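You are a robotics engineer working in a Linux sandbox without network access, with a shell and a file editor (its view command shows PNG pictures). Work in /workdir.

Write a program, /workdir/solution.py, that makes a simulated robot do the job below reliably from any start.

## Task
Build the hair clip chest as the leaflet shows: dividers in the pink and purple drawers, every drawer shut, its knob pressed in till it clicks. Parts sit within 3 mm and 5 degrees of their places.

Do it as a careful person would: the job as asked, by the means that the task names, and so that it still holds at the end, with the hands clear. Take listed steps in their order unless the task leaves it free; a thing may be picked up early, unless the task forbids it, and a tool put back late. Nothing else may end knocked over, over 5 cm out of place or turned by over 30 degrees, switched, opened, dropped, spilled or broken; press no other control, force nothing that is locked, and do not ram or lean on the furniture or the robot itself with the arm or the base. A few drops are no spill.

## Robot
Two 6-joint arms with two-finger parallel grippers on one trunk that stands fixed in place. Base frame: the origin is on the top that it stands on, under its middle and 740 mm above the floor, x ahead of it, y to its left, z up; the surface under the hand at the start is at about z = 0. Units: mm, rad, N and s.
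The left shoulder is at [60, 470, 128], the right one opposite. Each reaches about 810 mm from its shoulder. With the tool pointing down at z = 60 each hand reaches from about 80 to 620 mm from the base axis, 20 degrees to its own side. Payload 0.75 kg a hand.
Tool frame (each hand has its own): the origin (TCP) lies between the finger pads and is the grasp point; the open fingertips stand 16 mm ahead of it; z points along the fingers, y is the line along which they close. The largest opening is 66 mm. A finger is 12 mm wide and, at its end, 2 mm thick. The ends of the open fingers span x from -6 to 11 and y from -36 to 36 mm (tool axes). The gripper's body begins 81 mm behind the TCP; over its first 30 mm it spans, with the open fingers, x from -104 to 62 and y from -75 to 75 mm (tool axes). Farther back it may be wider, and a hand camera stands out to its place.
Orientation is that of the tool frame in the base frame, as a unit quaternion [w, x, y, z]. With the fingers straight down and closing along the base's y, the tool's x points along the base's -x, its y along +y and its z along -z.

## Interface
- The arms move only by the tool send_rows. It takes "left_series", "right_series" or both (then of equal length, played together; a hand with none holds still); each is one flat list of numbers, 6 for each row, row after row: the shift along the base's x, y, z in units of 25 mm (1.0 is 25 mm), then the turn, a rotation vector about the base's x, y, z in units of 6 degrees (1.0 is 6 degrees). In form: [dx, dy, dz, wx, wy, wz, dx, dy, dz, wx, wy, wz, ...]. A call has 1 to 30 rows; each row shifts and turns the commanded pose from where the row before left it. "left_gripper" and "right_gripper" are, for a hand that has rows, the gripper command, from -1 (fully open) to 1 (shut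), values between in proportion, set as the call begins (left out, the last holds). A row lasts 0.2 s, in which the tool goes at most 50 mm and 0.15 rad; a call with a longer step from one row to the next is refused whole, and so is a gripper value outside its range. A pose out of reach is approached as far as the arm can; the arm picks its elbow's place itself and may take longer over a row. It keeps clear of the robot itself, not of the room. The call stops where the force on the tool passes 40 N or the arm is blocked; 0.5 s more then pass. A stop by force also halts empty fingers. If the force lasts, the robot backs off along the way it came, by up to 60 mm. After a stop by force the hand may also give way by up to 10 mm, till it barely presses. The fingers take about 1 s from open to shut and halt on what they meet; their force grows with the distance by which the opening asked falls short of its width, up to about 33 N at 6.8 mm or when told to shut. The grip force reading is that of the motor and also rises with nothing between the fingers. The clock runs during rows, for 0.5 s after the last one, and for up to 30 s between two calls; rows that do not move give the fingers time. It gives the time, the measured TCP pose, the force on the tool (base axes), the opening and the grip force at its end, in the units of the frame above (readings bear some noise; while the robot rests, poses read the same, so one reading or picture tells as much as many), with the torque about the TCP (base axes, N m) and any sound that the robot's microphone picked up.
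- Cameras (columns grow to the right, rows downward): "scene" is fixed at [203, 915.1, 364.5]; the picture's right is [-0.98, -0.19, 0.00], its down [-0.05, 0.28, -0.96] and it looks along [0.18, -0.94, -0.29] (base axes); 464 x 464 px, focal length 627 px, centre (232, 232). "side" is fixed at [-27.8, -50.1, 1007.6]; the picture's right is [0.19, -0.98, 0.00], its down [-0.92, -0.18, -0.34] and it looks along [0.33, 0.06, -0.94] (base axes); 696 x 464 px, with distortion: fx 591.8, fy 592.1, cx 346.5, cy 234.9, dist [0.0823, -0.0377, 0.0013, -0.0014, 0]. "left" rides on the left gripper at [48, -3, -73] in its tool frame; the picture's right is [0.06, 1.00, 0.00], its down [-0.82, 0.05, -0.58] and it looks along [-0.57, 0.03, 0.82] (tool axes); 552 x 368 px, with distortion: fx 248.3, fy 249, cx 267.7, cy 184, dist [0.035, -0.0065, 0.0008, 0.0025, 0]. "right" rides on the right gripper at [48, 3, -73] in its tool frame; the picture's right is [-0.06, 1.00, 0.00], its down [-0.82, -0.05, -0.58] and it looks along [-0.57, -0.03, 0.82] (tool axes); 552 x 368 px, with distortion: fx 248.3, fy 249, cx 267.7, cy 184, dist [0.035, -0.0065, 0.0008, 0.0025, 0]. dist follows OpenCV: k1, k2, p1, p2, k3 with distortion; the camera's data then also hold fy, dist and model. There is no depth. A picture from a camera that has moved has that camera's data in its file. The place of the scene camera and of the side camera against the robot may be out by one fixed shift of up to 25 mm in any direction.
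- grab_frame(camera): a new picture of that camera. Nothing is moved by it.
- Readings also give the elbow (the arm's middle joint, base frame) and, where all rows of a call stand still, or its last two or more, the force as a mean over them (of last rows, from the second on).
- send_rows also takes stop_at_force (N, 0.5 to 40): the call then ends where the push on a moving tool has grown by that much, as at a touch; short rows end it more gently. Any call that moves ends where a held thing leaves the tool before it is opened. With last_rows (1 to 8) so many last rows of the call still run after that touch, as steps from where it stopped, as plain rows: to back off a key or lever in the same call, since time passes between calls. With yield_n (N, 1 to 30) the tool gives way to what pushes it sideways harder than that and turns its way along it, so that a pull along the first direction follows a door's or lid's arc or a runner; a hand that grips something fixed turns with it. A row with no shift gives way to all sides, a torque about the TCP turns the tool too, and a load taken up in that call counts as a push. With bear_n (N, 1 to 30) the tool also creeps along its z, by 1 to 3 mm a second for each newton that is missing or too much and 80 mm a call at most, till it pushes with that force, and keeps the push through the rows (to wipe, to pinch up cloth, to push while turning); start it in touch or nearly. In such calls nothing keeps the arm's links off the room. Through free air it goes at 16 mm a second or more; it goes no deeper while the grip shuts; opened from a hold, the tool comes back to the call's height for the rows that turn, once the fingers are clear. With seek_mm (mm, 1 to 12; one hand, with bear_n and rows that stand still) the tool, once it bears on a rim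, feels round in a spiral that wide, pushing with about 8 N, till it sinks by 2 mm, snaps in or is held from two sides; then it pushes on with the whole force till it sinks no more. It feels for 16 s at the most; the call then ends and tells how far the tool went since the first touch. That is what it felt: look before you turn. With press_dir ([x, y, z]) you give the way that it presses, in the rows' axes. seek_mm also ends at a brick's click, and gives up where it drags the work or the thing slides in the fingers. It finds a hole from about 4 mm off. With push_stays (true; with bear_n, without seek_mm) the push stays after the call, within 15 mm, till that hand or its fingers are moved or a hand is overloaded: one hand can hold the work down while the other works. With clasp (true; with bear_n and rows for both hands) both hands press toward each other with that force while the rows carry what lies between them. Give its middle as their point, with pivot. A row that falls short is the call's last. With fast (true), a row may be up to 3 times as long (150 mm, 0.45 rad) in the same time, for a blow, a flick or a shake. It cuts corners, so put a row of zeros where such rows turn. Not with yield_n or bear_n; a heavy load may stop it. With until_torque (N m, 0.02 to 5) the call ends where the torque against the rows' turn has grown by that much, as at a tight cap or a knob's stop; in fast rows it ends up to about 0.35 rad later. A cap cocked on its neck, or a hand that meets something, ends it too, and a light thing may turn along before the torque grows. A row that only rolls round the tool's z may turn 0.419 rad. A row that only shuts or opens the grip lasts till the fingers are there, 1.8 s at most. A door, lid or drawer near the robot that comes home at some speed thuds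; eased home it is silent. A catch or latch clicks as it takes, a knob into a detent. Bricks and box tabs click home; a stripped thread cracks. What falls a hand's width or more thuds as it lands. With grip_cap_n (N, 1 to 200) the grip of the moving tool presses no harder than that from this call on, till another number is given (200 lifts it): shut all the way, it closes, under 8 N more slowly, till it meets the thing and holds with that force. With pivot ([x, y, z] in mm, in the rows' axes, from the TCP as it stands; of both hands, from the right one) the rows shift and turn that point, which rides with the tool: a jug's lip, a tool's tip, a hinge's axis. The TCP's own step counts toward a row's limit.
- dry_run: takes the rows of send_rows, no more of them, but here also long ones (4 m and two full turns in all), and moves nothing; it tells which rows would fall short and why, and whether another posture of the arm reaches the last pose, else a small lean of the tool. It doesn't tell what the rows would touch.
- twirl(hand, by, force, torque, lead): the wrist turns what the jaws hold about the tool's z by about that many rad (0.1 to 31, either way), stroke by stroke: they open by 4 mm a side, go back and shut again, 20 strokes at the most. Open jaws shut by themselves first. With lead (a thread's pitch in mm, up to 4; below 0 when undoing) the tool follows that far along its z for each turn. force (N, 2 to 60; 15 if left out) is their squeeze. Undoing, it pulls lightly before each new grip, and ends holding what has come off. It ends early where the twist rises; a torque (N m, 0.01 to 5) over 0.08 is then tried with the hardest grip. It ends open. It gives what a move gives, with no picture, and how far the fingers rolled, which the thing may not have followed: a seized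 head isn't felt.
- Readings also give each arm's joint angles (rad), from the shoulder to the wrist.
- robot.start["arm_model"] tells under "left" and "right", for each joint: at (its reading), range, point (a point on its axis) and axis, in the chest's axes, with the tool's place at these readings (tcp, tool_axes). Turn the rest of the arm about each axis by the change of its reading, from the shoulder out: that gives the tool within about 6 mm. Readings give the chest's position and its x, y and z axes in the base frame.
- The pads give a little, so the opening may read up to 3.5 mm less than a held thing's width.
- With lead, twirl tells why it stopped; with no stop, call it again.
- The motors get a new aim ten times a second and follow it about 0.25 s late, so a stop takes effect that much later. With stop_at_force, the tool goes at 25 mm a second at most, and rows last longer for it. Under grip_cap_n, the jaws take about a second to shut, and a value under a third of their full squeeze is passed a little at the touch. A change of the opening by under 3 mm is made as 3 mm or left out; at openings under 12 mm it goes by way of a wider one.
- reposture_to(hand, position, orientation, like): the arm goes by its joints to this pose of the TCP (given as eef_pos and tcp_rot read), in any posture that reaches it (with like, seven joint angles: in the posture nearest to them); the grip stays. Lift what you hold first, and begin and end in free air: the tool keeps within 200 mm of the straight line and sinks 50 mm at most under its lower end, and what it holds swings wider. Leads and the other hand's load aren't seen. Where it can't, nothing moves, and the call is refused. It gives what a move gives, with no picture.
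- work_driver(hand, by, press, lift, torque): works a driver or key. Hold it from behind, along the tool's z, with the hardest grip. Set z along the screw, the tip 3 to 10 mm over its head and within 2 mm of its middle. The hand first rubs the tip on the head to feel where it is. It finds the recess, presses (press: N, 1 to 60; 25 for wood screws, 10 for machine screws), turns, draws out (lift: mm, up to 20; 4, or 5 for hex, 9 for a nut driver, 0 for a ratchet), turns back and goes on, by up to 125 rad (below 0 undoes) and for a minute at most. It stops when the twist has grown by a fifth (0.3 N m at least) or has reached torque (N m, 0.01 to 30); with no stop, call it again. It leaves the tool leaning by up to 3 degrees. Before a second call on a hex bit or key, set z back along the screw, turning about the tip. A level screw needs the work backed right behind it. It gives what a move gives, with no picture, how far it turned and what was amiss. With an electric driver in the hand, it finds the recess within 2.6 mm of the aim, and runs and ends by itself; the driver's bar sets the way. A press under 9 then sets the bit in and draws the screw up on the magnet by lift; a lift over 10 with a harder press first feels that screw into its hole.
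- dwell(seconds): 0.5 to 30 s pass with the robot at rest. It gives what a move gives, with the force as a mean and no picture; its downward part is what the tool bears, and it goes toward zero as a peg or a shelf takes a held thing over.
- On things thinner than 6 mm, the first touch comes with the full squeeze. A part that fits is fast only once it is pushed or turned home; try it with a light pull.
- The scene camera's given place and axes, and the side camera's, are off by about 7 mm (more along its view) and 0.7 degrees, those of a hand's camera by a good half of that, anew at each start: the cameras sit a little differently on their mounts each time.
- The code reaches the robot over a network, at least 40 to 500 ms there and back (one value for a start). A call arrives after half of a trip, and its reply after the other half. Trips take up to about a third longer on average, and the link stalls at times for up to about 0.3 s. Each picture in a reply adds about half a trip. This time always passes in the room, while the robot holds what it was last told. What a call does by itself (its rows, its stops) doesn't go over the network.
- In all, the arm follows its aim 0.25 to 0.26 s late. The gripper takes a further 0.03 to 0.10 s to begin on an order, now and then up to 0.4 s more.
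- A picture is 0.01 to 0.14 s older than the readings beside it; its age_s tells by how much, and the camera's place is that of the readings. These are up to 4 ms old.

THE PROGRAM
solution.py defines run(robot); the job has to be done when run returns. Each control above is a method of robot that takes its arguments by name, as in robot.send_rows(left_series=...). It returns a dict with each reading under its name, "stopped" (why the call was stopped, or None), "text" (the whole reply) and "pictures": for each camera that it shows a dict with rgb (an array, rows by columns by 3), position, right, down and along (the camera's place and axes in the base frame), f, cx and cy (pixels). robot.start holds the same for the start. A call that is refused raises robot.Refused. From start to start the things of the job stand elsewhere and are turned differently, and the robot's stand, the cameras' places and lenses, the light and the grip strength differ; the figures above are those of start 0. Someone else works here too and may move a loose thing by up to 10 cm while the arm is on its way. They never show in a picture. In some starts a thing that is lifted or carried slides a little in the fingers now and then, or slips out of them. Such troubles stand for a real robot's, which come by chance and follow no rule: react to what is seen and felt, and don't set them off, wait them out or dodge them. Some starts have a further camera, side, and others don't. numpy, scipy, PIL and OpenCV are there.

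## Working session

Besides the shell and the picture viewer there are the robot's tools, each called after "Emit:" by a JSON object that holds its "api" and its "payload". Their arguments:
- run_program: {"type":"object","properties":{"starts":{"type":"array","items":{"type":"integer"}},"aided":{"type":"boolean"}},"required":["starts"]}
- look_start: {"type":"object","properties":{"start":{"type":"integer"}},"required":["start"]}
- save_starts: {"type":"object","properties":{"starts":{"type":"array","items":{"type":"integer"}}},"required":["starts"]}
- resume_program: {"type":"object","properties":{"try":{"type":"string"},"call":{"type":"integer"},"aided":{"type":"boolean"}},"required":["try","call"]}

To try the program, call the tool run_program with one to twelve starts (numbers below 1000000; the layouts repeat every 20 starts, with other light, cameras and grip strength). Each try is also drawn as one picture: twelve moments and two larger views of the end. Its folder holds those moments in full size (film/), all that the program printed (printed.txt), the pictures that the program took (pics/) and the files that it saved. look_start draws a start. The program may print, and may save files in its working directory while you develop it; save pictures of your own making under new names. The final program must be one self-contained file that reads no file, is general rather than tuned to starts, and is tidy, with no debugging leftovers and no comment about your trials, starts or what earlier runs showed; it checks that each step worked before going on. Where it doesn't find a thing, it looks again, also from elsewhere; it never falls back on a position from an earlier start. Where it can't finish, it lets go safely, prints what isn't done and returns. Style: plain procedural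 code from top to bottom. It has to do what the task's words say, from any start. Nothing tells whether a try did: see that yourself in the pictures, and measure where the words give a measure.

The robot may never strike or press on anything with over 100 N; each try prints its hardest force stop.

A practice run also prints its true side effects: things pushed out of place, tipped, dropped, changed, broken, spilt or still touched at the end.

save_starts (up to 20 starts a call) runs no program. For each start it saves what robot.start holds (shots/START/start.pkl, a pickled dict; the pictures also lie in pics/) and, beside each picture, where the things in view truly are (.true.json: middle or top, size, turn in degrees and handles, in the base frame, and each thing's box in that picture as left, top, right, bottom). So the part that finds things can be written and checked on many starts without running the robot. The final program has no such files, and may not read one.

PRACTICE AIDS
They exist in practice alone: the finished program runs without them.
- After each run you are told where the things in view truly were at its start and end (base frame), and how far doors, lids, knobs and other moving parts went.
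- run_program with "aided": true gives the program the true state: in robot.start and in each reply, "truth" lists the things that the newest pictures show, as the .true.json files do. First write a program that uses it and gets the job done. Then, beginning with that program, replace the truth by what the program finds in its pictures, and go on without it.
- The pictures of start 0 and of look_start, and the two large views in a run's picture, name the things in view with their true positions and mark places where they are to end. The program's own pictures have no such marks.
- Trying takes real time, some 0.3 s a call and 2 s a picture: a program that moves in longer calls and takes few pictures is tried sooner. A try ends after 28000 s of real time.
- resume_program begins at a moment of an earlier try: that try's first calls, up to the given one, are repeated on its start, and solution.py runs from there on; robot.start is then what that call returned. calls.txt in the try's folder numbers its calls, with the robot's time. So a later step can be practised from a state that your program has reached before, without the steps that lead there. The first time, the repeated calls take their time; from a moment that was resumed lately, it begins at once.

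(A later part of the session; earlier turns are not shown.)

```bash
cd /workdir && cat src/e_filter.py
```

```text
# ---------------------------------------------------------------- the filter
# Per arm it keeps 24 numbers: joint offsets, flex under weight, a local joint error, the camera's mount.
# Per part it keeps a pose: in the base frame, or in the tool's axes while a hand holds the part.

parts = {}
belief = {}
GOOD_FIT = dict(base=0.5, tier=0.5, top=0.55, purple=0.55, green=0.55, pink=0.55, divider=0.45, knob=0.45)


def sigmas(along, turn):
    """A covariance from standard deviations along the axes (mm) and about them (degrees)."""
    return np.diag(np.r_[along * np.ones(3), np.radians(turn) * np.ones(3)] ** 2)


def set_up_filter(start):
    for kind, count in COUNTS.items():
        for k in range(count):
            name = kind if count == 1 else "%s %d" % (kind, k + 1)
            parts[name] = dict(kind=kind, slot=48 + 6 * len(parts), pose=np.eye(4), hand=None, lost=True, racked=False, built=False)
    belief["P"] = np.zeros((48 + 6 * len(parts),) * 2)
    for k, (hand, arm) in enumerate(arms.items()):
        picture = start["pictures"][hand]
        balance_colours(hand, picture)
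        arm["slot"] = 24 * k
        block = np.diag(np.r_[[0.04] * 6, [0.0, 0.002, 0.003, 0.02, 0.02, 0.0], [LOCAL_ERROR] * 6, np.zeros(6)] ** 2)
        block[18:, 18:] = find_mount(hand, picture, start)
        belief["P"][24 * k:24 * k + 24, 24 * k:24 * k + 24] = block


def put(name, T, spread, hand=None):
    """Sets a part's pose anew."""
    part, P = parts[name], belief["P"]
    own = slice(part["slot"], part["slot"] + 6)
    P[own], P[:, own] = 0, 0
    P[own, own] = spread
    part.update(pose=T, hand=hand, lost=False)


def loosen(names, spread):
    """Allows that the parts have moved as one, by spread in the axes of the first."""
    G = np.zeros((len(belief["P"]), 6))
    for name in names:
        G[parts[name]["slot"]:parts[name]["slot"] + 6] = adjoint(inverse(where(name)) @ where(names[0]))
    belief["P"] += G @ spread @ G.T


def attach(name, carrier, place, spread):
    """Sets a part down at a place in the axes of another, and counts it to the chest."""
    put(name, where(carrier) @ place, spread)
    P, A = belief["P"], adjoint(inverse(place))
    own, other = (slice(parts[n]["slot"], parts[n]["slot"] + 6) for n in (name, carrier))
    P[own] = A @ P[other]
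    P[:, own] = P[:, other] @ A.T
    P[own, own] += spread
    parts[name]["built"] = True


def respin(name, degrees):
    """Counts a symmetric part as turned about its own z."""
    part, P, A = parts[name], belief["P"], adjoint(spin(Z, -degrees))
    own = slice(part["slot"], part["slot"] + 6)
    P[own] = A @ P[own]
    P[:, own] = P[:, own] @ A.T
    part["pose"] = part["pose"] @ spin(Z, degrees)


def where(name):
    part = parts[name]
    return tool(part["hand"]) @ part["pose"] if part["hand"] else part["pose"]


def camera(hand):
    return tool(hand) @ arms[hand]["mount"]


def arm_rows(hand, T, with_mount):
    """How the filter's numbers move a frame at T that rides on the hand, in that frame's axes."""
    arm = arms[hand]
    at, J = jacobian(hand, true_joints(hand))
    J = adjoint(inverse(T) @ at) @ J
    G = np.zeros((6, len(belief["P"])))
    G[:, arm["slot"]:arm["slot"] + 18] = np.c_[J, J * weight_torque(hand, arm["q"]), J]
    if with_mount:
        G[:, arm["slot"] + 18:arm["slot"] + 24] = adjoint(inverse(T) @ at @ arm["mount"])
    return G


def expect(hand, name):
    """The part's pose in the camera's axes, and how the filter's numbers move it."""
    part, T = parts[name], where(name)
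    G = -arm_rows(hand, T, True)
    G[:, part["slot"]:part["slot"] + 6] = np.eye(6)
    if part["hand"]:
        G += arm_rows(part["hand"], T, False)
    return inverse(camera(hand)) @ T, G


def absorb(hand, name, fit):
    """Corrects the filter by a fit of the part in the hand's picture."""
    P, A = belief["P"], fit["rows"]
    noise = np.eye(6) + A @ sigmas(0.08, 0.06) @ A.T
    done = np.zeros(len(P))
    for _ in range(3):
        T, G = expect(hand, name)
        H = A @ G
        gain = np.linalg.solve(H @ P @ H.T + noise, H @ P).T
        step = gain @ (fit["miss"] - A @ step_to(fit["pose"], T) + H @ done) - done
        done += step
        for arm in arms.values():
            own = step[arm["slot"]:arm["slot"] + 24]
            arm.update(offset=arm["offset"] + own[:6], flex=arm["flex"] + own[6:12], local=arm["local"] + own[12:18],
                       mount=nudge(arm["mount"], own[18:]))
        for part in parts.values():
            part["pose"] = nudge(part["pose"], step[part["slot"]:part["slot"] + 6])
    P -= gain @ H @ P
    belief["P"] = (P + P.T) / 2


def surprise(hand, name, fit, extra=0):
    """The squared distance, in standard deviations, between a fit and what the filter expected."""
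    T, G = expect(hand, name)
    A = fit["rows"]
    miss = fit["miss"] - A @ step_to(fit["pose"], T)
    return miss @ np.linalg.solve(np.eye(6) + A @ (G @ belief["P"] @ G.T + sigmas(0.12, 0.1) + extra) @ A.T, miss)


def age_arms():
    """Forgets the local joint errors as the arms move on."""
    P = belief["P"]
    for hand, arm in arms.items():
        own, kept = slice(arm["slot"] + 12, arm["slot"] + 18), local_share(hand, arm["q"])
        P[own] *= kept
        P[:, own] *= kept
        P[own, own] += np.eye(6) * (1 - kept ** 2) * LOCAL_ERROR ** 2
        arm.update(local=arm["local"] * kept, looked=arm["q"])


def look(robot, hand):
    picture = robot.grab_frame(camera=hand)["pictures"][hand]
    age_arms()
    return make_view(hand, picture)


def blockers_of(hand, name, T):
    """The other known parts that may hide a part at T from the hand's camera, in the camera's axes."""
    to_camera = inverse(camera(hand))
    found = [("rack", T)] if parts[name]["racked"] else []
    for other, part in parts.items():
        if other != name and not part["lost"]:
            place = to_camera @ where(other)
            share = np.clip(place[:3, 3] @ T[:3, 3] / (T[:3, 3] @ T[:3, 3]), 0, 1)
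            if norm(place[:3, 3] - share * T[:3, 3]) < 160:
                found.append((part["kind"], place))
    return found


def measure(view, name, extra=0):
    """Fits a known part where the filter expects it, give or take extra. Returns the fit, or None."""
    hand = view["hand"]
    T, G = expect(hand, name)
    spread = 2 * G @ belief["P"] @ G.T + sigmas(0.3, 0.3) + extra
    return fit_part(view, parts[name]["kind"], T, spread, blockers_of(hand, name, T))


def upright(T, spread):
    """A spread given in the base's axes, in those of T."""
    A = np.kron(np.eye(2), T[:3, :3].T)
    return A @ spread @ A.T


def level(name, slack):
    """The spread of a part that slides and turns on the table."""
    return upright(where(name), sigmas(np.array([slack, slack, 0.0]), np.array([0.0, 0.0, 0.6 * slack])))


def chest():
    return [name for name in parts if parts[name]["built"]]


def slip(name, slack):
    """The spread of a held part that slides and turns between the pads."""
    A = adjoint(inverse(parts[name]["pose"]) @ pose(PAD))
    return A @ sigmas(np.array([0.6, 0.1, 0.6]) * slack, np.array([0.6, 2.0, 0.3]) * slack) @ A.T


def sight(view, name, slacks=(0, 3, 9)):
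    """Measures a part and corrects the filter, allowing that it moved if it must have. Tells whether it showed."""
    hand, part = view["hand"], parts[name]
    play = slip if part["hand"] else level
    own = sigmas(np.array([0.35, 10.0 if part["built"] and part["kind"] in DRAWERS else 0.35, 0.35]), 0.3)
    best, merit = None, GOOD_FIT[part["kind"]]
    for slack in slacks:
        fit = measure(view, name, play(name, slack))
        note(view, name, slack, fit)
        if fit and fit["support"] > (3 if part["kind"] == "knob" else 8) and surprise(hand, name, fit, own + play(name, slack + 1)) < 30:
            doubt = (0.2 if part["built"] else 0.12) * (surprise(hand, name, fit, own) > 30)
            if fit["quality"] - doubt > merit:
                best, merit = fit, fit["quality"] - doubt
        if merit > GOOD_FIT[part["kind"]] + 0.1:
            break
    if best and surprise(hand, name, best) > 22:
        slack = next((slack for slack in (0, 1, 2, 4, 8) if surprise(hand, name, best, own + play(name, slack)) < 15), 16)
        loosen([name], own)
        loosen([name] + [other for other in chest() if other != name and part["built"]], play(name, 2 * slack))
        log('    moved', name, slack)
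    if best:
        absorb(hand, name, best)
    return best is not None


# ---------------------------------------------------------------- finding parts

def known():
    return [name for name, part in parts.items() if not part["lost"] and not part["hand"]]


def bounds(kind, T):
    """The least and the greatest corner of the box round a part at T."""
    form = shape(kind)
    middle, half = carry(T, (form["low"] + form["high"]) / 2), np.abs(T[:3, :3]) @ (form["high"] - form["low"]) / 2
    return middle - half, middle + half


def taken(point):
    """Whether a known part stands at the point."""
    for name in known():
        form, p = shape(parts[name]["kind"]), carry(inverse(where(name)), point)
        if (p > form["low"] - 5).all() and (p < form["high"] + 5).all():
            return True
    return False


def guesses(view, kind, rest, count):
    """Poses, from the rest pose shifted and turned on the table, where the picture has the part's colour and outline."""
    rng = np.random.default_rng(0)
    tint = colour_mask(view, "ridge" if kind == "divider" else COLOUR[kind])
    rows, columns = np.nonzero(tint > 0.7)
    if len(rows) < 12:
        return []
    low, high = bounds("tier", shift(z=PLINTH) @ rest) if kind == "base" else bounds(kind, rest)
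    high[2] -= dict(base=0, top=28).get(kind, 0)
    level_seen = high[2] if kind == "divider" else (low[2] + high[2]) / 2
    eye, pick = camera(view["hand"]), rng.integers(len(rows), size=15000)
    d = rays(view, np.c_[columns[pick], rows[pick]]) @ eye[:3, :3].T
    spots = eye[:3, 3] + d * ((level_seen - eye[2, 3]) / np.minimum(d[:, 2], -1e-3))[:, None]
    spots = spots[(spots[:, 0] > 70) & (spots[:, 0] < 545) & (np.abs(spots[:, 1]) < 600)]
    if not len(spots):
        return []
    yaws = rng.uniform(0, np.pi, len(spots))
    ring = np.array([(x, y) for x in (-1, -0.5, 0, 0.5, 1) for y in (-1, -0.5, 0, 0.5, 1) if max(abs(x), abs(y)) == 1])
    soft = blur(np.where(view["free"], tint, 0.4), 1.0 if kind in ("divider", "knob") else 2.0)

    def tint_at(flat, z):
        x = spots[:, :1] + np.outer(np.cos(yaws), flat[:, 0]) - np.outer(np.sin(yaws), flat[:, 1])
        y = spots[:, 1:2] + np.outer(np.sin(yaws), flat[:, 0]) + np.outer(np.cos(yaws), flat[:, 1])
        points = carry(inverse(eye), np.stack([x, y, 0 * x + z], -1))
        return np.where(in_view(view, points), sample(soft, project(view, points)), 0.4)

    half = (high - low)[:2] / 2
    within, around = ring * np.maximum(half - 4, 0), ring * (half + 6)
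    score = (tint_at(within, high[2]) + tint_at(within, level_seen)).mean(1) / 2
    beside = np.minimum(tint_at(around, high[2]), tint_at(around, low[2]))
    score -= beside.max(1) if kind == "divider" else beside.mean(1)
    if kind == "knob":
        flips = range(0, 360, 30 if rest[2, 2] < 0.9 else 360)
    else:
        flips = (0,) if kind in ("top", "divider") else (0, 180)
    found = []
    while len(found) < count * len(flips) and score.max() > 0.25:
        k = score.argmax()
        if not taken(spots[k] - 2 * Z):
            found += [pose(spots[k]) @ spin(Z, np.degrees(yaws[k]) + flip) @ shift(*-(low + high)[:2] / 2, -level_seen) @ rest
                      for flip in flips]
        close = np.linalg.norm(spots - spots[k], axis=1) < max(14, 0.6 * half.min())
        score[close & ((np.abs(np.sin(yaws - yaws[k])) < 0.5) | (kind == "knob"))] = -1
    return found


def merit_of(fit):
    """The edges that a fit explains, less those that it misses."""
    return fit["support"] * (1 - 0.8 * (1 / fit["quality"] - 1)) if fit and fit["quality"] > 0.1 else -np.inf


def try_guess(view, name, T):
    """Fits a lost part near the guess T, which holds in the picture but leaves the distance and the tilt open."""
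    put(name, T, np.zeros((6, 6)))
    parts[name].update(lost=True, racked=parts[name]["kind"] in ("divider", "knob") and T[2, 2] > 0.9)
    seen, G = expect(view["hand"], name)
    doubt = np.diag(upright(inverse(T), G @ belief["P"] @ G.T))
    ray = np.r_[(T[:3, 3] - camera(view["hand"])[:3, 3]), 0, 0, 0]
    spread = sigmas(np.array([3, 3, 1]), np.array([0, 0, 8])) + np.diag(np.r_[0, 0, 0, doubt[3:5] + 2e-5, 0])
    spread += np.outer(ray, ray) * (doubt[2] + 4) / ray[2] ** 2
    return fit_part(view, parts[name]["kind"], seen, upright(T, spread), blockers_of(view["hand"], name, seen))


def discover(view, kinds):
    """Enters the lost parts of these kinds, which share a colour, that the picture shows well."""
    tries = []
    for kind in kinds:
        missing = [name for name in parts if parts[name]["kind"] == kind and parts[name]["lost"]]
        for rest in RESTS[kind] if missing else []:
            for T in guesses(view, kind, rest, len(missing) + 2 + 2 * (kind in ("top", "divider"))):
                fit = try_guess(view, missing[0], T)
                edges = carry(fit["pose"], shape(kind)["edges"][:, :3]) if fit else None
                if fit and fit["quality"] > 0.62 and in_view(view, edges).mean() > 0.7:
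                    tries.append((merit_of(fit), kind, T, fit, parts[missing[0]]["racked"]))
    for merit, kind, T, fit, racked in sorted(tries, key=lambda entry: -entry[0]):
        missing = [name for name in parts if parts[name]["kind"] == kind and parts[name]["lost"]]
        if missing and merit > 2 and not taken(np.mean(bounds(kind, camera(view["hand"]) @ fit["pose"]), axis=0)):
            put(missing[0], T, upright(T, sigmas(np.array([40, 40, 0.5 if kind == "base" else 1.5]), np.array([0.2, 0.2, 30]))))
            parts[missing[0]].update(racked=racked, lost=surprise(view["hand"], missing[0], fit) > 30)
            note(view, missing[0], -1, fit)
            if not parts[missing[0]]["lost"]:
                absorb(view["hand"], missing[0], fit)


def share_in_view(view, name):
    return in_view(view, carry(expect(view["hand"], name)[0], shape(parts[name]["kind"])["edges"][:, :3])).mean()


def take_stock(view):
    """Measures the known large parts that a picture shows, and looks in it for the lost parts."""
    for name in known():
        if parts[name]["kind"] not in ("divider", "knob") and not parts[name]["built"] and share_in_view(view, name) > 0.7:
            sight(view, name, (0,))
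    for kinds in (["purple"], ["green"], ["pink"], ["base", "tier", "top"], ["divider"], ["knob"]):
        discover(view, kinds)
```

```bash
cd /workdir && cat src/f_hands.py
```

```text
# ---------------------------------------------------------------- moving among the parts

PARK = dict(left=shift(250, 300, 230) @ DOWN, right=shift(270, -300, 230) @ DOWN)
BODY = np.array([(x, y, z) for x in np.linspace(-104, 62, 8) for y in np.linspace(-75, 75, 7) for z in (-81, -110)]
                + [(x, y, -62) for x in (30, 64) for y in (-21, 0, 21)]
                + [(x, y, z) for x in (-35, 35) for y in (-35, 35) for z in (-140, -170, -200)])


def held(hand):
    return next((name for name, part in parts.items() if part["hand"] == hand), None)


def clashes(points, margin, but=None):
    """Whether any of the points comes within the margin of a known part."""
    for name in known():
        form, p = shape(parts[name]["kind"]), carry(inverse(where(name)), points)
        if name != but and ((p > form["low"] - margin) & (p < form["high"] + margin)).all(1).any():
            return True
    return False


def cramped(T, name):
    """Whether the gripper's body at T is too near the table, the robot's pole or any part but the one named."""
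    points = carry(T, BODY)
    near_pole = np.linalg.norm(points[:, :2], axis=1) < np.where(points[:, 2] < 120, 66, 25)
    return points[:, 2].min() < 13 or near_pole.any() or clashes(points, np.array([12, 12, 4]), name)


def travel(robot, hand, goal):
    """Rises till all is clear, crosses by the joints so that the wrist turns the way it can, and comes down to the goal."""
    here, name = tool(hand), held(hand)
    points = np.vstack([BODY, *finger_points(FINGER_HULLS[0], arms[hand]["width"])]
                       + ([carry(parts[name]["pose"], shape(parts[name]["kind"])["edges"][::5, :3])] if name else []))
    for height in np.arange(min(here[2, 3], goal[2, 3]), 330, 15):
        up, over = (shift(z=max(0.0, height - T[2, 3])) @ T for T in (here, goal))
        rise, end = line(hand, true_joints(hand), [up], 15.0), solve(hand, over)
        if end is None:
            raise Trouble("a pose is out of reach")
        count = int(max(np.abs(end - rise[-1]).max() / 0.11, norm(over[:3, 3] - up[:3, 3]) / 28)) + 2
        across = []
        for f in (1 - np.cos(np.linspace(0, np.pi, count + 1)[1:])) / 4 + np.linspace(0, 0.5, count + 1)[1:]:
            between = rise[-1] + (end - rise[-1]) * f
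            T = chain(hand, between)[0]
            raised = solve(hand, shift(z=max(0.0, height - T[2, 3])) @ T, between)
            across.append(between if raised is None else raised)
        swept = np.vstack([carry(chain(hand, q)[0], points) for q in rise[-1:] + across])
        if swept[:, 2].min() > 45 and not clashes(swept, np.array([25, 25, 18])):
            break
    drive(robot, hand, [readings_for(hand, q) for q in rise + across + line(hand, end, [goal], 15.0)])


def park(robot, hand):
    """Takes the hand off the chest if it leans on it, and out of the other's way."""
    arm = arms[hand]
    if arm["leaning"] is not None:
        push, arm["leaning"] = arm["leaning"], None
        bear(robot, hand, arm["q"], push, 0 * push)
        move(robot, hand, shift(z=35) @ tool(hand), pace=10)
    if norm(tool(hand)[:3, 3] - PARK[hand][:3, 3]) > 40:
        travel(robot, hand, PARK[hand])


def make_way(robot, hand):
    """Parks the other hand, unless that holds the chest down."""
    other = "left" if hand == "right" else "right"
    if arms[other]["leaning"] is None:
        park(robot, other)


def grasps(point, turns, leans):
    """Tool poses in a part's axes with the pads at the point, each with a cost: the first lean is the best."""
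    return [(shift(*point) @ spin(Z, turn) @ spin(Y, -lean) @ DOWN @ pose(-PAD), abs(lean - leans[0]) / 100)
            for turn in turns for lean in leans]


def easiest(hand, options, *places):
    """The grasp that strains the arm least with the part at and just above these places, and its cost."""
    costs = [cost + strain(hand, *[shift(z=rise) @ T @ G for T in places for rise in (0, 45)]) for G, cost in options]
    return options[int(np.argmin(costs))][0], min(costs)


# ---------------------------------------------------------------- looking for parts

def loose(kind):
    return [name for name in known() if parts[name]["kind"] == kind and not parts[name]["built"]]


def look_down(robot, hand, point, distance, leans):
    """A picture from above the point, or None if the arm can't get there."""
    options = [(G @ shift(z=-distance), cost + 0.3 * (turn != 0)) for turn in (0, 40, -40, 80, -80)
               for G, cost in grasps((0, 0, 0), (turn,), leans)]
    costs = [cost + strain(hand, pose(point) @ G) for G, cost in options]
    if min(costs) == np.inf:
        return None
    make_way(robot, hand)
    travel(robot, hand, pose(point) @ options[int(np.argmin(costs))][0])
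    set_grip(robot, hand, 66)
    return look(robot, hand)


def survey(robot, rows, kind=None):
    """Looks the table over in rows, with each hand on its own side, till a part of the kind is found."""
    for hand in arms:
        park(robot, hand)
    for x in rows:
        for hand, lanes in (("left", (370, 215, 60)), ("right", (-60, -215, -370))):
            for y in lanes:
                view = look_down(robot, hand, (x, y, 0), 215, (-10, 5, 20, 35))
                if view:
                    take_stock(view)
                if kind and loose(kind):
                    return


def find(robot, hand, kind):
    """A loose part of the kind, freshly made out from close above."""
    for tries in range(6):
        if not loose(kind):
            survey(robot, (265, 150, 380), kind)
        if not loose(kind):
            break
        name = min(loose(kind), key=lambda name: norm(where(name)[:2, 3] - (250, 0)))
        low, high = bounds(kind, where(name))
        spot = np.r_[(low + high)[:2] / 2, high[2]]
        distance = max(115, 0.9 * norm(shape(kind)["high"][:2]) * 2) * (1 + 0.1 * tries)
        view = look_down(robot, hand, spot - 0.15 * distance * X, distance, (0, 15, 30))
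        if view is None:
            raise Trouble(name + " is out of reach")
        for other in loose(kind):
            parts[other]["lost"] = other == name or share_in_view(view, other) > 0.7
        unseen = loose(kind)
        discover(view, [kind])
        seen = [other for other in loose(kind) if other not in unseen]
        if seen:
            return min(seen, key=lambda other: norm(where(other)[:3, 3] - spot))
        view = look_down(robot, hand, spot * (1, 1, 0) - 25 * X, 230, (0, 15, 30))
        if view:
            discover(view, [kind])
    raise Trouble("no loose " + kind + " part is to be seen")


def must_see(robot, hand, *names):
    """Takes a picture and measures the parts in it. A loose one that doesn't show counts as lost."""
    view = look(robot, hand)
    for name in names:
        if not sight(view, name):
            parts[name]["lost"] = not parts[name]["built"] and not parts[name]["hand"]
            raise Trouble(name + " is not where it was")
    return view


def sight_all(robot, hand, *names):
    view = look(robot, hand)
    return [sight(view, name) for name in names]


# ---------------------------------------------------------------- taking and placing

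GRIP_WIDTH = dict(base=6, tier=6, top=12, purple=56, green=56, pink=56, divider=49, knob=15)
SIDE_STEPS = ((0, 0), (0, 0), (1, 0), (-1, 0), (0, 1), (0, -1), (1, 1), (-1, -1), (1, -1), (-1, 1), (2, 0), (-2, 0), (0, 2), (0, -2))


def grip_holds(hand, name):
    return -3.8 < arms[hand]["width"] - GRIP_WIDTH[parts[name]["kind"]] < 1.5


def choose_grasp(hand, name, options, flips, *places):
    """The easiest grasp of a part that is to go to the places, if need be from another of its like sides."""
    best = None, np.inf, 0
    for flip in flips:
        T = where(name) @ spin(Z, flip)
        roomy = [(G, cost) for G, cost in options if not cramped(T @ G, name)]
        if roomy:
            best = min(best, easiest(hand, roomy, T, *places) + (flip,), key=lambda choice: choice[1])
    if best[0] is None:
        raise Trouble(name + " is out of reach")
    respin(name, best[2])
    return best[0]


def take_hold(hand, name, G):
    """Enters a part as held: the pads centre it and square it, and leave the rest as it stood."""
    parts[name].update(origin=where(name), racked=False)
    G = nudge(G, step_to(G, inverse(where(name)) @ tool(hand)) * (1, 0, 1, 0, 1, 0))
    A = adjoint(G @ pose(PAD))
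    put(name, inverse(G), A @ sigmas(np.array([1.0, 0.5, 1.0]), np.array([2.0, 2.0, 1.5])) @ A.T, hand=hand)


def pick(robot, hand, name, G, opening):
    """Looks at the part twice on the way in, grips it and checks the grip."""
    travel(robot, hand, where(name) @ G @ shift(z=-65))
    must_see(robot, hand, name)
    set_grip(robot, hand, opening)
    move(robot, hand, where(name) @ G @ shift(z=-26), pace=12)
    must_see(robot, hand, name)
    goal = where(name) @ G
    arms[hand]["way_out"] = [goal @ shift(z=-40)]
    move(robot, hand, goal @ shift(z=-20), goal, pace=7)
    settle(robot, hand, goal, 0.9, PAD)
    log('  pick miss', name, step_to(tool(hand), goal) * [1, 1, 1, 57, 57, 57])
    set_grip(robot, hand, 0)
    if not grip_holds(hand, name):
        set_grip(robot, hand, opening)
        raise Trouble("the grip on " + name + " failed")
    take_hold(hand, name, G)
    arms[hand]["way_out"] = []


def fetch(robot, hand, kind, options, flips, opening, *places):
    """Finds a part of the kind, picks it up and lifts it clear, unless the hand holds one already."""
    if not held(hand):
        name = find(robot, hand, kind)
        pick(robot, hand, name, choose_grasp(hand, name, options, flips, *places), opening)
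        move(robot, hand, shift(z=25) @ tool(hand), pace=6)
    return held(hand)


def holding(name, place):
    """The tool pose that has the held part at the place."""
    return place @ inverse(parts[name]["pose"])


def offset(name, place, point=(0, 0, 0)):
    """How far a point of the part is from where the place has it, in the place's axes."""
    return carry(inverse(place) @ where(name), point) - point


def line_up(robot, hand, name, mouth, way, side_step, point=(0, 0, 0)):
    """Brings the held part just before the mouth of its seat, or a step to the side of that.

    way is the direction that leads in, in the part's axes. Returns a function that gives the tool's pose with the
    part so many mm in.
    """
    aside = 0.7 * np.array(side_step) @ [axis for axis in (X, Y, Z) if abs(axis @ way) < 0.5]
    settle(robot, hand, holding(name, mouth @ pose(aside - 2.5 * way)), 0.45, carry(parts[name]["pose"], point))
    before, stand = tool(hand), offset(name, mouth, point)
    log('  before', stand, turn_of(inverse(mouth) @ where(name)) * 57.3, aside)
    if norm(stand - aside + 2.5 * way) > 4.5:
        raise Trouble(name + " can't be lined up")
    return lambda depth: pose(mouth[:3, :3] @ (aside + depth * way - stand)) @ before


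def work_in(robot, hand, name, at, way, watch, eye=None, point=(0, 0, 0), push=5.5, depth=2.2, force=0):
    """Pushes the held part into its seat, at least by the depth; at() is its pose at the mouth.

    Before each push the camera of the hand named eye measures the parts to watch.
    """
    for side_step in SIDE_STEPS:
        sight_all(robot, eye or hand, *watch)
        along, load = line_up(robot, hand, name, at(), way, side_step, point), force * at()[:3, :3] @ way
        press(robot, hand, tool(hand), along(push))
        log('  pressed', offset(name, at(), point))
        if force:
            bear(robot, hand, arms[hand]["q"], 0 * load, load)
            log('  borne', offset(name, at(), point))
        if offset(name, at(), point) @ way > depth:
            return
        if force:
            bear(robot, hand, arms[hand]["q"], load, 0 * load)
        press(robot, hand, tool(hand), along(-4), pace=3)
    raise Trouble(name + " does not go in")


def set_down(robot, hand):
    """Puts the held part back where it stood. A knob is laid down where the top stood."""
    name = held(hand)
    place = parts[name]["origin"]
    if parts[name]["kind"] == "knob":
        place = pose(parts["top"]["origin"][:3, 3] + 9 * Z, turn_of(spin(Y, -90) @ spin(Z, 180)))
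    travel(robot, hand, shift(z=30) @ holding(name, place))
    press(robot, hand, shift(z=30) @ holding(name, place), holding(name, place), pace=5)
    set_grip(robot, hand, min(66, arms[hand]["width"] + 18))
    put(name, place, sigmas(3, 3))
    move(robot, hand, tool(hand) @ shift(z=-50), pace=10)


def recover(robot):
    """After trouble: backs out, notes a dropped part, and makes sure of the arms' commands."""
    for hand, arm in arms.items():
        name, way_out, arm["way_out"] = held(hand), arm["way_out"], []
        if name:
            take_readings(robot.dwell(seconds=1))
        if name and not grip_holds(hand, name):
            put(name, where(name), sigmas(3, 3))
            parts[name]["lost"] = True
        if arm["leaning"] is None:
            try:
                move(robot, hand, *way_out or [shift(z=15) @ tool(hand)], pace=8)
            except Trouble:
                pass
            take_command(robot, hand)
```

```bash
cd /workdir && cat src/g_steps.py
```

```text
# ---------------------------------------------------------------- the steps of the leaflet

def chest_spot():
    """Where both arms reach the chest, clear of the trays on either side, and the middle of the lane between those."""
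    y = where("base")[1, 3]
    edges = np.array([corner[1] for name in known() if name != "base" for corner in bounds(parts[name]["kind"], where(name))])
    right, left = edges[edges < y].max(initial=y - 200), edges[edges > y].min(initial=y + 200)
    y = min(max(0, right + 115), left - 133)
    return shift(318, y) @ spin(Z, -90 + 0.36 * min(y, 0)), (left + right) / 2


def place_base(robot):
    """Slides the base to where both arms reach it, with its front toward the robot."""
    if not loose("base"):
        survey(robot, (265, 150, 380), "base")
    if not loose("base"):
        raise Trouble("the base is not to be seen")
    options = grasps((0, 0, PLINTH + STOREY - 16), (90, -90), (0, 15, -15, 25, -25))
    hand, other = sorted(arms, key=lambda hand: easiest(hand, options, where("base"), chest_spot()[0])[1])
    find(robot, hand, "base")
    view = look_down(robot, other, where("base")[:3, 3] - 40 * X, 230, (0, 15, 30, 45))
    if view:
        sight(view, "base")
    make_way(robot, hand)
    spot, lane = chest_spot()
    pick(robot, hand, "base", choose_grasp(hand, "base", options, (0,), spot), 34)
    start, q = where("base"), true_joints(hand)
    spot[2, 3] = start[2, 3]
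    end = solve(hand, holding("base", spot))
    turn = np.degrees(end[5] - q[5]) * -jacobian(hand, q)[1][5, 5]
    turn += wrap(heading(spot) - heading(start) - turn)
    middle = (start[0, 3] + spot[0, 3]) / 2
    places = [shift(middle, lane, start[2, 3] + 6) @ spin(Z, heading(start) + turn * f) for f in (0, 1 / 3, 2 / 3, 1)]
    places = [start, shift(z=6) @ start] + places + [shift(z=6) @ spot]
    try:
        press(robot, hand, *[holding("base", T) for T in places], pace=12)
        beyond = pose(np.clip(spot[:3, 3] - where("base")[:3, 3], -15, 15) * (1, 1, 0)) @ places[-1]
        press(robot, hand, holding("base", places[-1]), holding("base", beyond), pace=5)
        press(robot, hand, holding("base", beyond), shift(z=start[2, 3] - where("base")[2, 3]) @ tool(hand), pace=5)
        log('  base', offset("base", spot), turn, hand)
    finally:
        put("base", shift(*where("base")[:2, 3], start[2, 3]) @ spin(Z, heading(where("base"))),
            sigmas(np.array([3, 3, 1]), np.array([0.3, 0.3, 2])))
        set_grip(robot, hand, 40)
        move(robot, hand, shift(z=70) @ tool(hand))
    set_grip(robot, hand, 66)
    must_see(robot, hand, "base")
    log('  base end', offset("base", spot), where("base")[:3, 3], heading(where("base")))
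    if norm(offset("base", spot)) > 16 or abs(wrap(heading(where("base")) - heading(spot))) > 10:
        raise Trouble("the base did not follow")
    parts["base"]["built"] = True


def drawer_place(storey, side):
    """A shut drawer's pose in the axes of its storey."""
    return shift(31.5 * side, -2.0, 3.5 + PLINTH * (storey == "base"))


def put_drawer(robot, colour, storey, side):
    """Slides a drawer in as far as the fingers let it go."""
    hand, rear = "right", (0, 47, 10)

    def at(out, up=0.0):
        return where(storey) @ drawer_place(storey, side) @ shift(0, -out, up)

    name = fetch(robot, hand, colour, grasps((0, -34, 18), (90,), (0, 10, -10, 20)), (0,), 66, at(110), at(30))
    travel(robot, hand, holding(name, at(125, 20)))
    must_see(robot, hand, name, storey)
    arms[hand]["way_out"] = [holding(name, at(105, 3))]
    move(robot, hand, holding(name, at(105, 3)), holding(name, at(99, 2.5)), pace=8)
    work_in(robot, hand, name, lambda: at(95, 2.5), Y, [storey, name], point=rear)
    press(robot, hand, *[holding(name, at(out, up)) for out, up in ((90, 2.5), (80, 2), (30, 2), (28, -0.5))], pace=5)
    log('  slid', offset(name, at(28), rear), turn_of(inverse(at(0)) @ where(name)) * 57.3)
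    out = -offset(name, at(0))[1]
    if out > 38:
        raise Trouble(name + " sticks")
    set_grip(robot, hand, 66)
    attach(name, storey, drawer_place(storey, side) @ shift(y=-out), sigmas(np.array([0.4, 2, 0.3]), 0.4))
    arms[hand]["way_out"] = []
    return name


def shut_drawer(robot, name, storey, side):
    """Pushes the drawer home with the fingertips."""
    hand = "right"
    tip = shift(0, -47, 17) @ spin(Z, 90) @ spin(Y, -25) @ DOWN @ shift(2.3, 0, -15.5)

    def at(out, up=0.0):
        return where(storey) @ drawer_place(storey, side) @ shift(0, -out, up)

    sight_all(robot, hand, storey, name)
    out = -offset(name, at(0))[1]
    move(robot, hand, shift(z=30) @ tool(hand), at(out + 12, 32) @ tip, at(out + 8) @ tip, pace=10)
    set_grip(robot, hand, 24)
    press(robot, hand, at(out + 8) @ tip, at(min(out, 8)) @ tip, at(-2.5) @ tip, at(-2.5) @ tip, pace=4)
    log('  home', step_to(at(0) @ tip, tool(hand)))
    attach(name, storey, drawer_place(storey, side), sigmas(np.array([0.4, 1.5, 0.3]), 0.3))
    move(robot, hand, at(15) @ tip, at(15, 60) @ tip @ spin(Y, 25), pace=12)
    set_grip(robot, hand, 66)
    must_see(robot, hand, storey, name)
    log('  end', offset(name, at(0)), turn_of(inverse(at(0)) @ where(name)) * 57.3)
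    if offset(name, at(0))[1] < -2:
        raise Trouble(name + " is not shut")


def put_divider(robot, drawer, storey):
    """Leads a divider between the drawer's ribs and lets it slide down."""
    hand = "left"

    def at(z):
        return where(drawer) @ shift(0, SLOT_Y, z)

    name = fetch(robot, hand, "divider", grasps((0, 0, 25), (90,), (0, 10, 20, 30, 40)), (0, 180), 62, at(12))
    travel(robot, hand, holding(name, at(56)))
    must_see(robot, hand, storey, drawer, name)
    arms[hand]["way_out"] = [holding(name, at(45))]
    move(robot, hand, holding(name, at(38)), pace=5)
    work_in(robot, hand, name, lambda: at(DRAWER_HEIGHT), -Z, [storey, drawer, name], push=4.5)
    work_in(robot, hand, name, lambda: at(26), -Z, [drawer, name])
    press(robot, hand, *[holding(name, at(z)) for z in (20.5, 16.5)])
    log('  in', offset(name, at(0)))
    set_grip(robot, hand, 62)
    attach(name, drawer, shift(0, SLOT_Y, 4), sigmas(np.array([0.7, 0.7, 3]), 1))
    arms[hand]["way_out"] = []
    return name


def seat_divider(robot, name, drawer, storey):
    """Checks that the divider stands on the drawer's floor, and presses it down if not."""
    hand = "left"
    home = where(drawer) @ shift(0, SLOT_Y, 3)
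    move(robot, hand, shift(z=home[2, 3] + 68 - tool(hand)[2, 3]) @ tool(hand), pace=8)
    seen = sight_all(robot, hand, storey, drawer, name)[-1]
    home = where(drawer) @ shift(0, SLOT_Y, 3)
    log('  end', seen, offset(name, home), turn_of(inverse(home) @ where(name)) * 57.3)
    if not seen or offset(name, home)[2] > 1.5:
        tip = tool(hand)
        tip[:3, 3] = carry(home, (0, 0, 28)) - tip[:3, :3] @ (3, 0, 15.5)
        set_grip(robot, hand, 16)
        move(robot, hand, shift(z=20) @ tip, pace=8)
        press(robot, hand, shift(z=20) @ tip, shift(z=-5) @ tip, pace=3)
        height = tool(hand)[2, 3] - tip[2, 3]
        log('  touch', height)
        move(robot, hand, shift(z=25) @ tip, pace=8)
        set_grip(robot, hand, 62)
        attach(name, drawer, shift(0, SLOT_Y, 3 + max(height, 0)), sigmas(0.7, 1))
        if abs(height) > 2.5:
            raise Trouble(name + " does not stand in its slot")


def seat_on(storey):
    """The pose of the tier or top that sits on the storey, in the storey's axes."""
    return shift(z=STOREY + PLINTH * (storey == "base"))


def watch_seam(robot, storey):
    """Brings the right hand's camera to where it sees the storey's front and side, and what comes down on it."""
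    hand, seat = "right", where(storey) @ seat_on(storey)
    stands = [seat @ shift(z=5) @ spin(Z, 180 - bearing) @ spin(Y, -60) @ DOWN @ pose(-PAD) @ shift(18, 0, -170)
              for bearing in (55, 48, 62, 69, 76, 41)]
    stand = stands[int(np.argmin([strain(hand, T, T @ shift(z=-50)) + 0.03 * k for k, T in enumerate(stands)]))]
    set_grip(robot, hand, 66)
    travel(robot, hand, stand @ shift(z=-50))
    arms[hand]["way_out"] = [stand @ shift(z=-50)]
    move(robot, hand, stand)
    must_see(robot, hand, storey)


def gap_under(name, storey):
    """How high the highest corner of a tier or the top stands over its seat."""
    return max(offset(name, where(storey) @ seat_on(storey), (x, y, 0))[2] for x in (-64, 64) for y in (-46, 46))


def put_on(robot, kind, storey):
    """Presses a tier or the top onto the pegs of the storey below, while the other hand's camera watches."""
    hand = "left"

    def at(z):
        return where(storey) @ seat_on(storey) @ shift(z=z)

    if kind == "tier":
        name = fetch(robot, hand, kind, grasps((0, 0, STOREY - 14), (90,), (0, 10, 20, 30)), (0,), 30, at(0))
    else:
        name = fetch(robot, hand, kind, grasps((0, 0, 30), (180,), (-20, -30)), (0, 180), 30, at(0))
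    watch_seam(robot, storey)
    travel(robot, hand, holding(name, at(30)))
    must_see(robot, hand, name)
    must_see(robot, "right", storey, name)
    arms[hand]["way_out"] = [holding(name, at(22))]
    move(robot, hand, holding(name, at(22)), holding(name, at(11)), pace=6)
    work_in(robot, hand, name, lambda: at(6), -Z, [storey, name], eye="right", push=3, depth=3, force=14)
    bear(robot, hand, arms[hand]["q"], -8 * Z, -18 * Z)
    bear(robot, hand, arms[hand]["q"], -18 * Z, -2 * Z)
    sight_all(robot, "right", storey, name)
    log('  home', offset(name, at(0)), turn_of(inverse(at(0)) @ where(name)) * 57.3, gap_under(name, storey))
    if gap_under(name, storey) > 2.5:
        raise Trouble(name + " does not go down")
    set_grip(robot, hand, 30)
    attach(name, storey, seat_on(storey), sigmas(0.3, 0.25))
    arms[hand]["way_out"] = []
    return name


def check_on(robot, name, storey):
    """Lifts the hand away and checks that the tier or the top stays on the storey."""
    move(robot, "left", shift(z=where(name)[2, 3] + 90 - tool("left")[2, 3]) @ tool("left"), pace=10)
    must_see(robot, "right", storey, name)
    log('  end', offset(name, where(storey) @ seat_on(storey)), gap_under(name, storey))
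    if gap_under(name, storey) > 2.5:
        raise Trouble(name + " does not sit on " + storey)
    move(robot, "right", tool("right") @ shift(z=-50))
    arms["right"]["way_out"] = []


def hold_down(robot):
    """Sets the right hand's fingertips on the front of the top and leans on it, so that the chest stands firm."""
    hand = "right"

    def at(z):
        return where("top") @ shift(0, -24, 10 + z) @ spin(Z, 90) @ spin(X, 25) @ spin(Y, 15) @ DOWN @ shift(2.3, 0, -15.5)

    make_way(robot, hand)
    set_grip(robot, hand, 66)
    travel(robot, hand, at(45))
    must_see(robot, hand, "top")
    set_grip(robot, hand, 0)
    move(robot, hand, at(6), pace=8)
    press(robot, hand, at(6), at(-3))
    push = -20 * Z - 3 * where("top")[:3, 1]
    reply = bear(robot, hand, arms[hand]["q"], push / 6, push)
    arms[hand]["leaning"] = push
    log('  held', step_to(at(0), tool(hand)), reply["right_ft_force"])


def hole(drawer, out):
    """The pose of a knob whose pin's tip is so far before the drawer's hole."""
    return where(drawer) @ shift(0, -47 - out, HOLE_HEIGHT) @ spin(X, 90) @ spin(Z, -70) @ shift(z=-0.7)


def ajar(drawer, storey):
    """How far the drawer stands out of its shut place."""
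    return max(0.0, -offset(drawer, where(storey))[1] - 1.5)


def clicked():
    return any("snap" in sound or "click" in sound for sound in sounds)


def press_knob(robot, name, drawer, storey):
    """Leads the pin into the hole and presses ever harder till it clicks. A drawer that is ajar shuts on the way."""
    hand = "left"
    sounds.clear()
    for side_step in SIDE_STEPS:
        sight_all(robot, hand, storey, drawer, name)
        along, out = line_up(robot, hand, name, hole(drawer, 0), -Z, side_step), ajar(drawer, storey)
        press(robot, hand, tool(hand), along(out + 1.5))
        inward, q, force = -hole(drawer, 0)[:3, 2], arms[hand]["q"], 0
        loosen([drawer], sigmas(np.array([0, 0.5 + out / 4, 0]), 0))
        parts[drawer]["pose"] = where(drawer) @ shift(y=out)
        while not clicked():
            depth = -offset(name, hole(drawer, 0))[2]
            log('  push', force, offset(name, hole(drawer, 0)), out)
            if force > 28 or depth > 11 or (force > 7 and depth < 2.2):
                break
            q = readings_for(hand, line(hand, true_joints(hand), [along(out + np.clip(depth + 1, 0, 5.5))], 50)[-1])
            bear(robot, hand, q, force * inward, (force + 4) * inward)
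            force += 4
        log('  pushed', force, offset(name, hole(drawer, 0)))
        bear(robot, hand, q, force * inward, inward)
        if clicked():
            return
        press(robot, hand, tool(hand), along(out - 4.5), pace=3)
    raise Trouble(name + " does not click")


def put_knob(robot, drawer, storey):
    """Brings a knob before the drawer from the side, presses it in and lets go."""
    hand = "left"

    def beside():
        return pose(where(storey)[:3, 0] * -(135 + offset(drawer, where(storey))[0])) @ hole(drawer, 18)

    if held(hand):
        set_down(robot, hand)
    if arms["right"]["leaning"] is None:
        hold_down(robot)
    name = fetch(robot, hand, "knob", grasps((0, 0, 16), (0,), (45, 52)), range(0, 360, 30), 30, hole(drawer, 0))
    if arms["right"]["leaning"] is None:
        hold_down(robot)
    travel(robot, hand, holding(name, beside()))
    arms[hand]["way_out"] = [holding(name, hole(drawer, 18)), holding(name, beside())]
    move(robot, hand, holding(name, hole(drawer, 18)))
    if not sight_all(robot, hand, storey, drawer, name)[1]:
        raise Trouble(drawer + " is not where it was")
    move(robot, hand, holding(name, hole(drawer, 5)), pace=6)
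    press_knob(robot, name, drawer, storey)
    set_grip(robot, hand, 30)
    attach(name, drawer, inverse(where(drawer)) @ hole(drawer, -4.9), sigmas(0.5, 1))
    back = tool(hand) @ shift(z=-28)
    arms[hand]["way_out"] = [back, pose(beside()[:3, 3] - hole(drawer, 18)[:3, 3]) @ back]
    return name


def check_knob(robot, name, drawer, storey):
    """Draws the hand back, and pushes on the knob once more if its drawer has crept out."""
    hand = "left"
    if not arms[hand]["way_out"]:
        return
    back, aside = arms[hand]["way_out"]
    move(robot, hand, back, pace=10)
    loosen([drawer, name], sigmas(np.array([0, 1.5, 0]), 0))
    seen = sight_all(robot, hand, storey, name)
    out = ajar(drawer, storey)
    log('  end', seen, offset(name, where(storey)), out)
    if out > 1.5:
        tip = tool(hand)
        tip[:3, 3] = carry(where(name), (0, 0, 20.2)) - tip[:3, :3] @ (6, 0, 15.5)
        near, home = (pose(where(name)[:3, 2] * reach) @ tip for reach in (5, -out - 3))
        set_grip(robot, hand, 0)
        move(robot, hand, near, pace=8)
        press(robot, hand, near, home, near, back, pace=4)
    move(robot, hand, aside)
    arms[hand]["way_out"] = []


# ---------------------------------------------------------------- the job

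def attempt(robot, step, *arguments):
    """Carries a step out, trying again after trouble."""
    for tries_left in (4, 3, 2, 1, 0):
        try:
            return step(robot, *arguments)
        except (Trouble, robot.Refused) as trouble:
            print("Trouble:", trouble)
            log('TROUBLE', trouble)
            recover(robot)
            if not tries_left:
                raise


def build(robot, to_do):
    """Goes through the leaflet, striking each finished stage off the list."""
    attempt(robot, survey, (265,))
    attempt(robot, place_base)
    storey, drawers = "base", []
    for colour in DRAWERS:
        pair = []
        for side in (-1, 1):
            pair.append(attempt(robot, put_drawer, colour, storey, side))
            attempt(robot, shut_drawer, pair[-1], storey, side)
        to_do.pop(0)
        if colour != "green":
            for drawer in pair:
                attempt(robot, seat_divider, attempt(robot, put_divider, drawer, storey), drawer, storey)
            to_do.pop(0)
        drawers += [(drawer, storey) for drawer in reversed(pair)]
        below, storey = storey, attempt(robot, put_on, "top" if colour == "pink" else "tier", storey)
        attempt(robot, check_on, storey, below)
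        to_do.pop(0)
    for drawer, storey in drawers:
        attempt(robot, check_knob, attempt(robot, put_knob, drawer, storey), drawer, storey)
    to_do.pop(0)


def clear_hands(robot):
    for hand in arms:
        if held(hand):
            set_down(robot, hand)
    for hand in arms:
        park(robot, hand)


def run(robot):
    for state in (arms, parts, belief, sounds):
        state.clear()
    set_up_arms(robot.start)
    set_up_filter(robot.start)
    to_do = ["purple drawers", "their dividers", "first tier", "green drawers", "second tier", "pink drawers",
             "their dividers", "top", "knobs"]
    try:
        for hand in arms:
            take_command(robot, hand)
        build(robot, to_do)
    except (Trouble, robot.Refused):
        print("Not done:", ", ".join(to_do))
    try:
        attempt(robot, clear_hands)
    except (Trouble, robot.Refused):
        print("The hands could not be cleared.")
```

```bash
cd /workdir && cat dev/dbg.py dev/x3.py dev/mk.sh dev/lib.py dev/k7.py dev/brief.py; ls dev runs | head -120
```

```text
import pickle,time,sys
np.set_printoptions(precision=2,suppress=True,linewidth=200)
def bright(a):
    a=a.astype(float); return np.clip(255*(a/np.percentile(a,99.5))**0.8,0,255).astype(np.uint8)
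def draw(view,fits,k=1.5,mask=True):
    im=cv2.resize(bright(view['rgb'][:,:,::-1]),None,fx=k,fy=k,interpolation=cv2.INTER_CUBIC)
    if mask:
        for c in cv2.findContours((~view['free']).astype(np.uint8),cv2.RETR_LIST,cv2.CHAIN_APPROX_SIMPLE)[0]: cv2.polylines(im,[(c*k).astype(np.int32)],True,(255,255,0))
    for f in fits:
        if not f: continue
        for u,m in zip(f['pixels'],f['matched']): cv2.circle(im,tuple(np.round(((u+.5)*k-.5)*8).astype(int)),8,(0,255,0) if m>.4 else (0,0,255),-1,cv2.LINE_AA,3)
        cv2.putText(im,'%s %.2f'%(f['kind'][:3],f['quality']),tuple((f['pixels'].mean(0)*k-(30,0)).astype(int)),0,.45,(255,0,0),1,cv2.LINE_AA)
    return im
def sheet(ims,cols=2,path='/workdir/v/a.jpg'):
    ims=list(ims)+[ims[0]*0]*(-len(ims)%cols);cv2.imwrite(path,np.vstack([np.hstack(ims[i:i+cols]) for i in range(0,len(ims),cols)]))
def kind_of(n):
    for k in('base','tier','top','divider','purple','green','pink','knob'):
        if k in n: return k
def truth_pose(t): return shift(t['centre'][0],t['centre'][1],t['foot_top_z'][0])@spin(Z,t['yaw'])
def reset(s):
    arms.clear();parts.clear();belief.clear();set_up_arms(s);set_up_filter(s)

LOGF=[]
def log(*a):
    if not LOGF: LOGF.append(open('out.txt','w'))
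    print(*a,file=LOGF[0],flush=True)
def snap(view,fits,name):
    cv2.imwrite(name+'.jpg',draw(view,fits))
def keep(view,name):
    pickle.dump(dict(pic={k:view[k] for k in('rgb','f','fy','cx','cy','dist','hand')},arms=arms,parts=parts,belief=belief),open(name+'.pkl','wb'))
def see_all(robot,h,name,kinds=('base','tier','purple','green','pink')):
    v=look(robot,h);F=[];msg=''
    share=lambda n:in_view(v,carry(expect(h,n)[0],shape(parts[n]['kind'])['edges'][:,:3])).mean()
    for n in sorted(parts,key=lambda n:-share(n)):
        T=expect(h,n)[0]
        if share(n)<.35 or T[2,3]>380 or parts[n]['kind'] not in kinds: continue
        f=measure(v,n);F.append(f)
        if f:
            msg+=' %s %.2f (%.1f)'%(n,f['quality'],norm(carry(f['pose'],(0,0,20))-carry(T,(0,0,20))))
            if f['quality']>.6: absorb(h,n,f)
    log(name,h,msg);snap(v,F,name);keep(v,name);return v
def from_truth(s):
    c={}
    for t in sorted(s['truth'],key=lambda t:(round(t['centre'][0]/60),t['centre'][1])):
        k=kind_of(t['name']);c[k]=c.get(k,0)+1
        put(k+('' if k in('base','top') else str(c[k])),truth_pose(t),sigmas(np.array([7,7,.5]),np.array([.2,.2,2])),k)
NOTE=dict(view=None,fits={},n=0,save=True)
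def note(view,name,slack,fit):
    if view is not NOTE['view']:
        NOTE.update(view=view,fits={},n=getattr(NOTE.get('robot'),'n',NOTE['n']+1))
        if NOTE['save']: keep(view,'%04d'%NOTE['n'])
    NOTE['fits'][name]=fit
    h=view['hand']
    log('    [%d %s] %s s%g'%(NOTE['n'],h[0],name,slack),'none' if not fit else 'q%.2f n%d chi%.0f'%(fit['quality'],fit['support'],surprise(h,name,fit)),step_to(expect(h,name)[0],fit['pose'])*[1,1,1,57,57,57] if fit else '')
    if NOTE['save']: cv2.imwrite('%04d.jpg'%NOTE['n'],draw(view,NOTE['fits'].values()))
class Proxy:
    def __init__(s,r,n=0): s.r=r;s.n=n;s.start=r.start;s.Refused=r.Refused;NOTE['robot']=s;s.last=r.start;s.t=0
    def __getattr__(s,k):
        def f(**a):
            s.n+=1;x=getattr(s.r,k)(**a);s.last=x;s.t=x.get('t',s.t)
            if x.get('truth'): s.truth=x['truth']
            if x['stopped']: log('  STOP',s.n,x['stopped'])
            for l in x['text'].split('\n'):
                if l and k!='grab_frame' and not l.startswith(('t:','left_','right_','chest ','left joints allow','right joints allow','stops so far','stopped in')): log('  TEXT',s.n,l)
            return x
        return f
def checkpoint(robot,tag):
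    log('== %s at call %d t=%.0f cpu=%.0f'%(tag,robot.n,robot.t,time.process_time()))
    pickle.dump(dict(arms=arms,parts=parts,belief=belief,n=robot.n),open('cp_%s.pk'%tag,'wb'))
def resume(robot,path):
    d=pickle.load(open(path,'rb'))
    for a,k in((arms,'arms'),(parts,'parts'),(belief,'belief')): a.clear();a.update(d[k])
    return Proxy(robot,d['n'])
RESUME=('029_start10',27)
UNTIL=None
class Halt(BaseException): pass
_attempt,_run,_take=attempt,run,take_command
DONE=[];STEP=[0]
def attempt(robot,step,*a):
    k=STEP[0];STEP[0]+=1
    if k<len(DONE): return DONE[k]
    r=_attempt(robot,step,*a);DONE.append(r)
    log('== %d %s %s at call %d t=%.0f cpu=%.0f'%(k,step.__name__,r,robot.n,robot.t,time.process_time()))
    pickle.dump(dict(arms=arms,parts=parts,belief=belief,n=robot.n,done=DONE),open('cp_%d.pk'%k,'wb'))
    if k==UNTIL: raise Halt
    return r
def run(robot):
    try:
        if robot.start['t']>1:
            path='/workdir/runs/%s/cp_%d.pk'%RESUME
            robot=resume(robot,path);DONE.extend(pickle.load(open(path,'rb'))['done'])
            try: build(robot,list(range(9)))
            except (Trouble,robot.Refused) as e: print('Not done',e)
            attempt(robot,clear_hands)
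        else: _run(Proxy(robot))
    except Halt: pass
#!/bin/bash
cd /workdir; cat src/[a-y]_*.py dev/dbg.py dev/$1.py > solution.py; python3 -m py_compile solution.py
import glob
for _f in sorted(glob.glob('/workdir/src/[a-y]_*.py'))+['/workdir/dev/dbg.py']: exec(compile(open(_f).read(),_f,'exec'))
def restore(path):
    d=pickle.load(open(path,'rb'))
    for a,k in((arms,'arms'),(parts,'parts'),(belief,'belief')): a.clear();a.update(d[k])
    return make_view(d['pic']['hand'],d['pic'])
exec(open('/workdir/dev/lib.py').read())
ims=[]
for a in sys.argv[1:]:
    r,n,*names=a.split(':');v=restore(glob.glob('/workdir/runs/%s*'%r)[0]+'/%04d.pkl'%int(n));F=[]
    for name in names:
        name=name.replace('_',' ');f=measure(v,name);F.append(f)
        print(a,name,'none' if not f else 'q%.2f n%d chi%.0f'%(f['quality'],f['support'],surprise(v['hand'],name,f)),step_to(expect(v['hand'],name)[0],f['pose'])*[1,1,1,57,57,57] if f else '')
    ims.append(draw(v,F,2.4,False)[:480,250:1050])
sheet(ims[:6])
import sys,re,glob
d=glob.glob('/workdir/runs/%s*'%sys.argv[1])[0]
on=len(sys.argv)<3;line=''
for l in open(d+'/out.txt'):
    l=l.rstrip()
    if not on: on=l.startswith('== '+sys.argv[2]);continue
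    if 'settle' in l: continue
    m=re.match(r'\s+\[(\d+) (.)\] ([\w ]+?) s(-?\d+) (none|q([\d.]+) n(\d+) chi(\d+))',l)
    if m:
        t=' %s%s:%s'%(m[3][:3]+m[3][-1]*m[3][-1].isdigit(),'' if m[4]=='0' else '/'+m[4],'-' if m[5]=='none' else m[6][1:]+('' if int(m[8])<15 else '!'+m[8]))
        if not line.startswith(' ['+m[1]+']'):
            if line: print(line)
            line=' ['+m[1]+']'
        line+=t
    else:
        if line: print(line);line=''
        print(re.sub(r' +',' ',l)[:220])
        if len(sys.argv)>3 and l.startswith('== '+sys.argv[3]): break
print(line)
dev:
__pycache__
an2.py
an3.py
an4.py
an5.py
an_move.py
brief.py
bund.py
cal1.pkl
cal1.py
cal2.py
col1.py
dbg.py
fing1.py
fing2.pkl
fing2.py
fing3.py
fit1.pkl
fit1.py
fit2.pkl
fit2.py
fit2d.pkl
fit2t.pkl
fr1.py
fr2.py
fr3.py
fr4.py
fr5.py
fr6.py
k1.py
k2.py
k3.py
k4.py
k5.py
k6.py
k7.py
lib.py
mk.sh
mshow.py
p1.py
p2.py
p3.py
p4.py
p5.py
p6.py
plot.py
rect1.py
rib.py
s1.py
s2.py
s3.py
s4.py
s5.py
show.py
t.py
t_move.py
t_move2.py
tv1.py
v0.py
x1.py
x2.py
x3.py
x4.py
x5.py
zoom.py

runs:
002_start19
003_start19
004_start10
004_start19
005_start19
006_start11
006_start18
006_start5
007_start3
007_start7
008_start3
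008_start7
009_start3
010_start3
011_start3
012_start7
013_start6
014_start0
015_start0
016_start0
017_start0
018_start0
019_start0
020_start0
021_start0
022_start0
023_start0
024_start0
025_start0
026_start10
026_start11
026_start14
026_start17
026_start3
026_start9
027_start0
027_start9
028_start9
029_start0
029_start10
029_start17
029_start9
030_start17
031_start17
032_start17
033_start17
034_start10
035_start21
035_start22
035_start23
035_start31
035_start34
```

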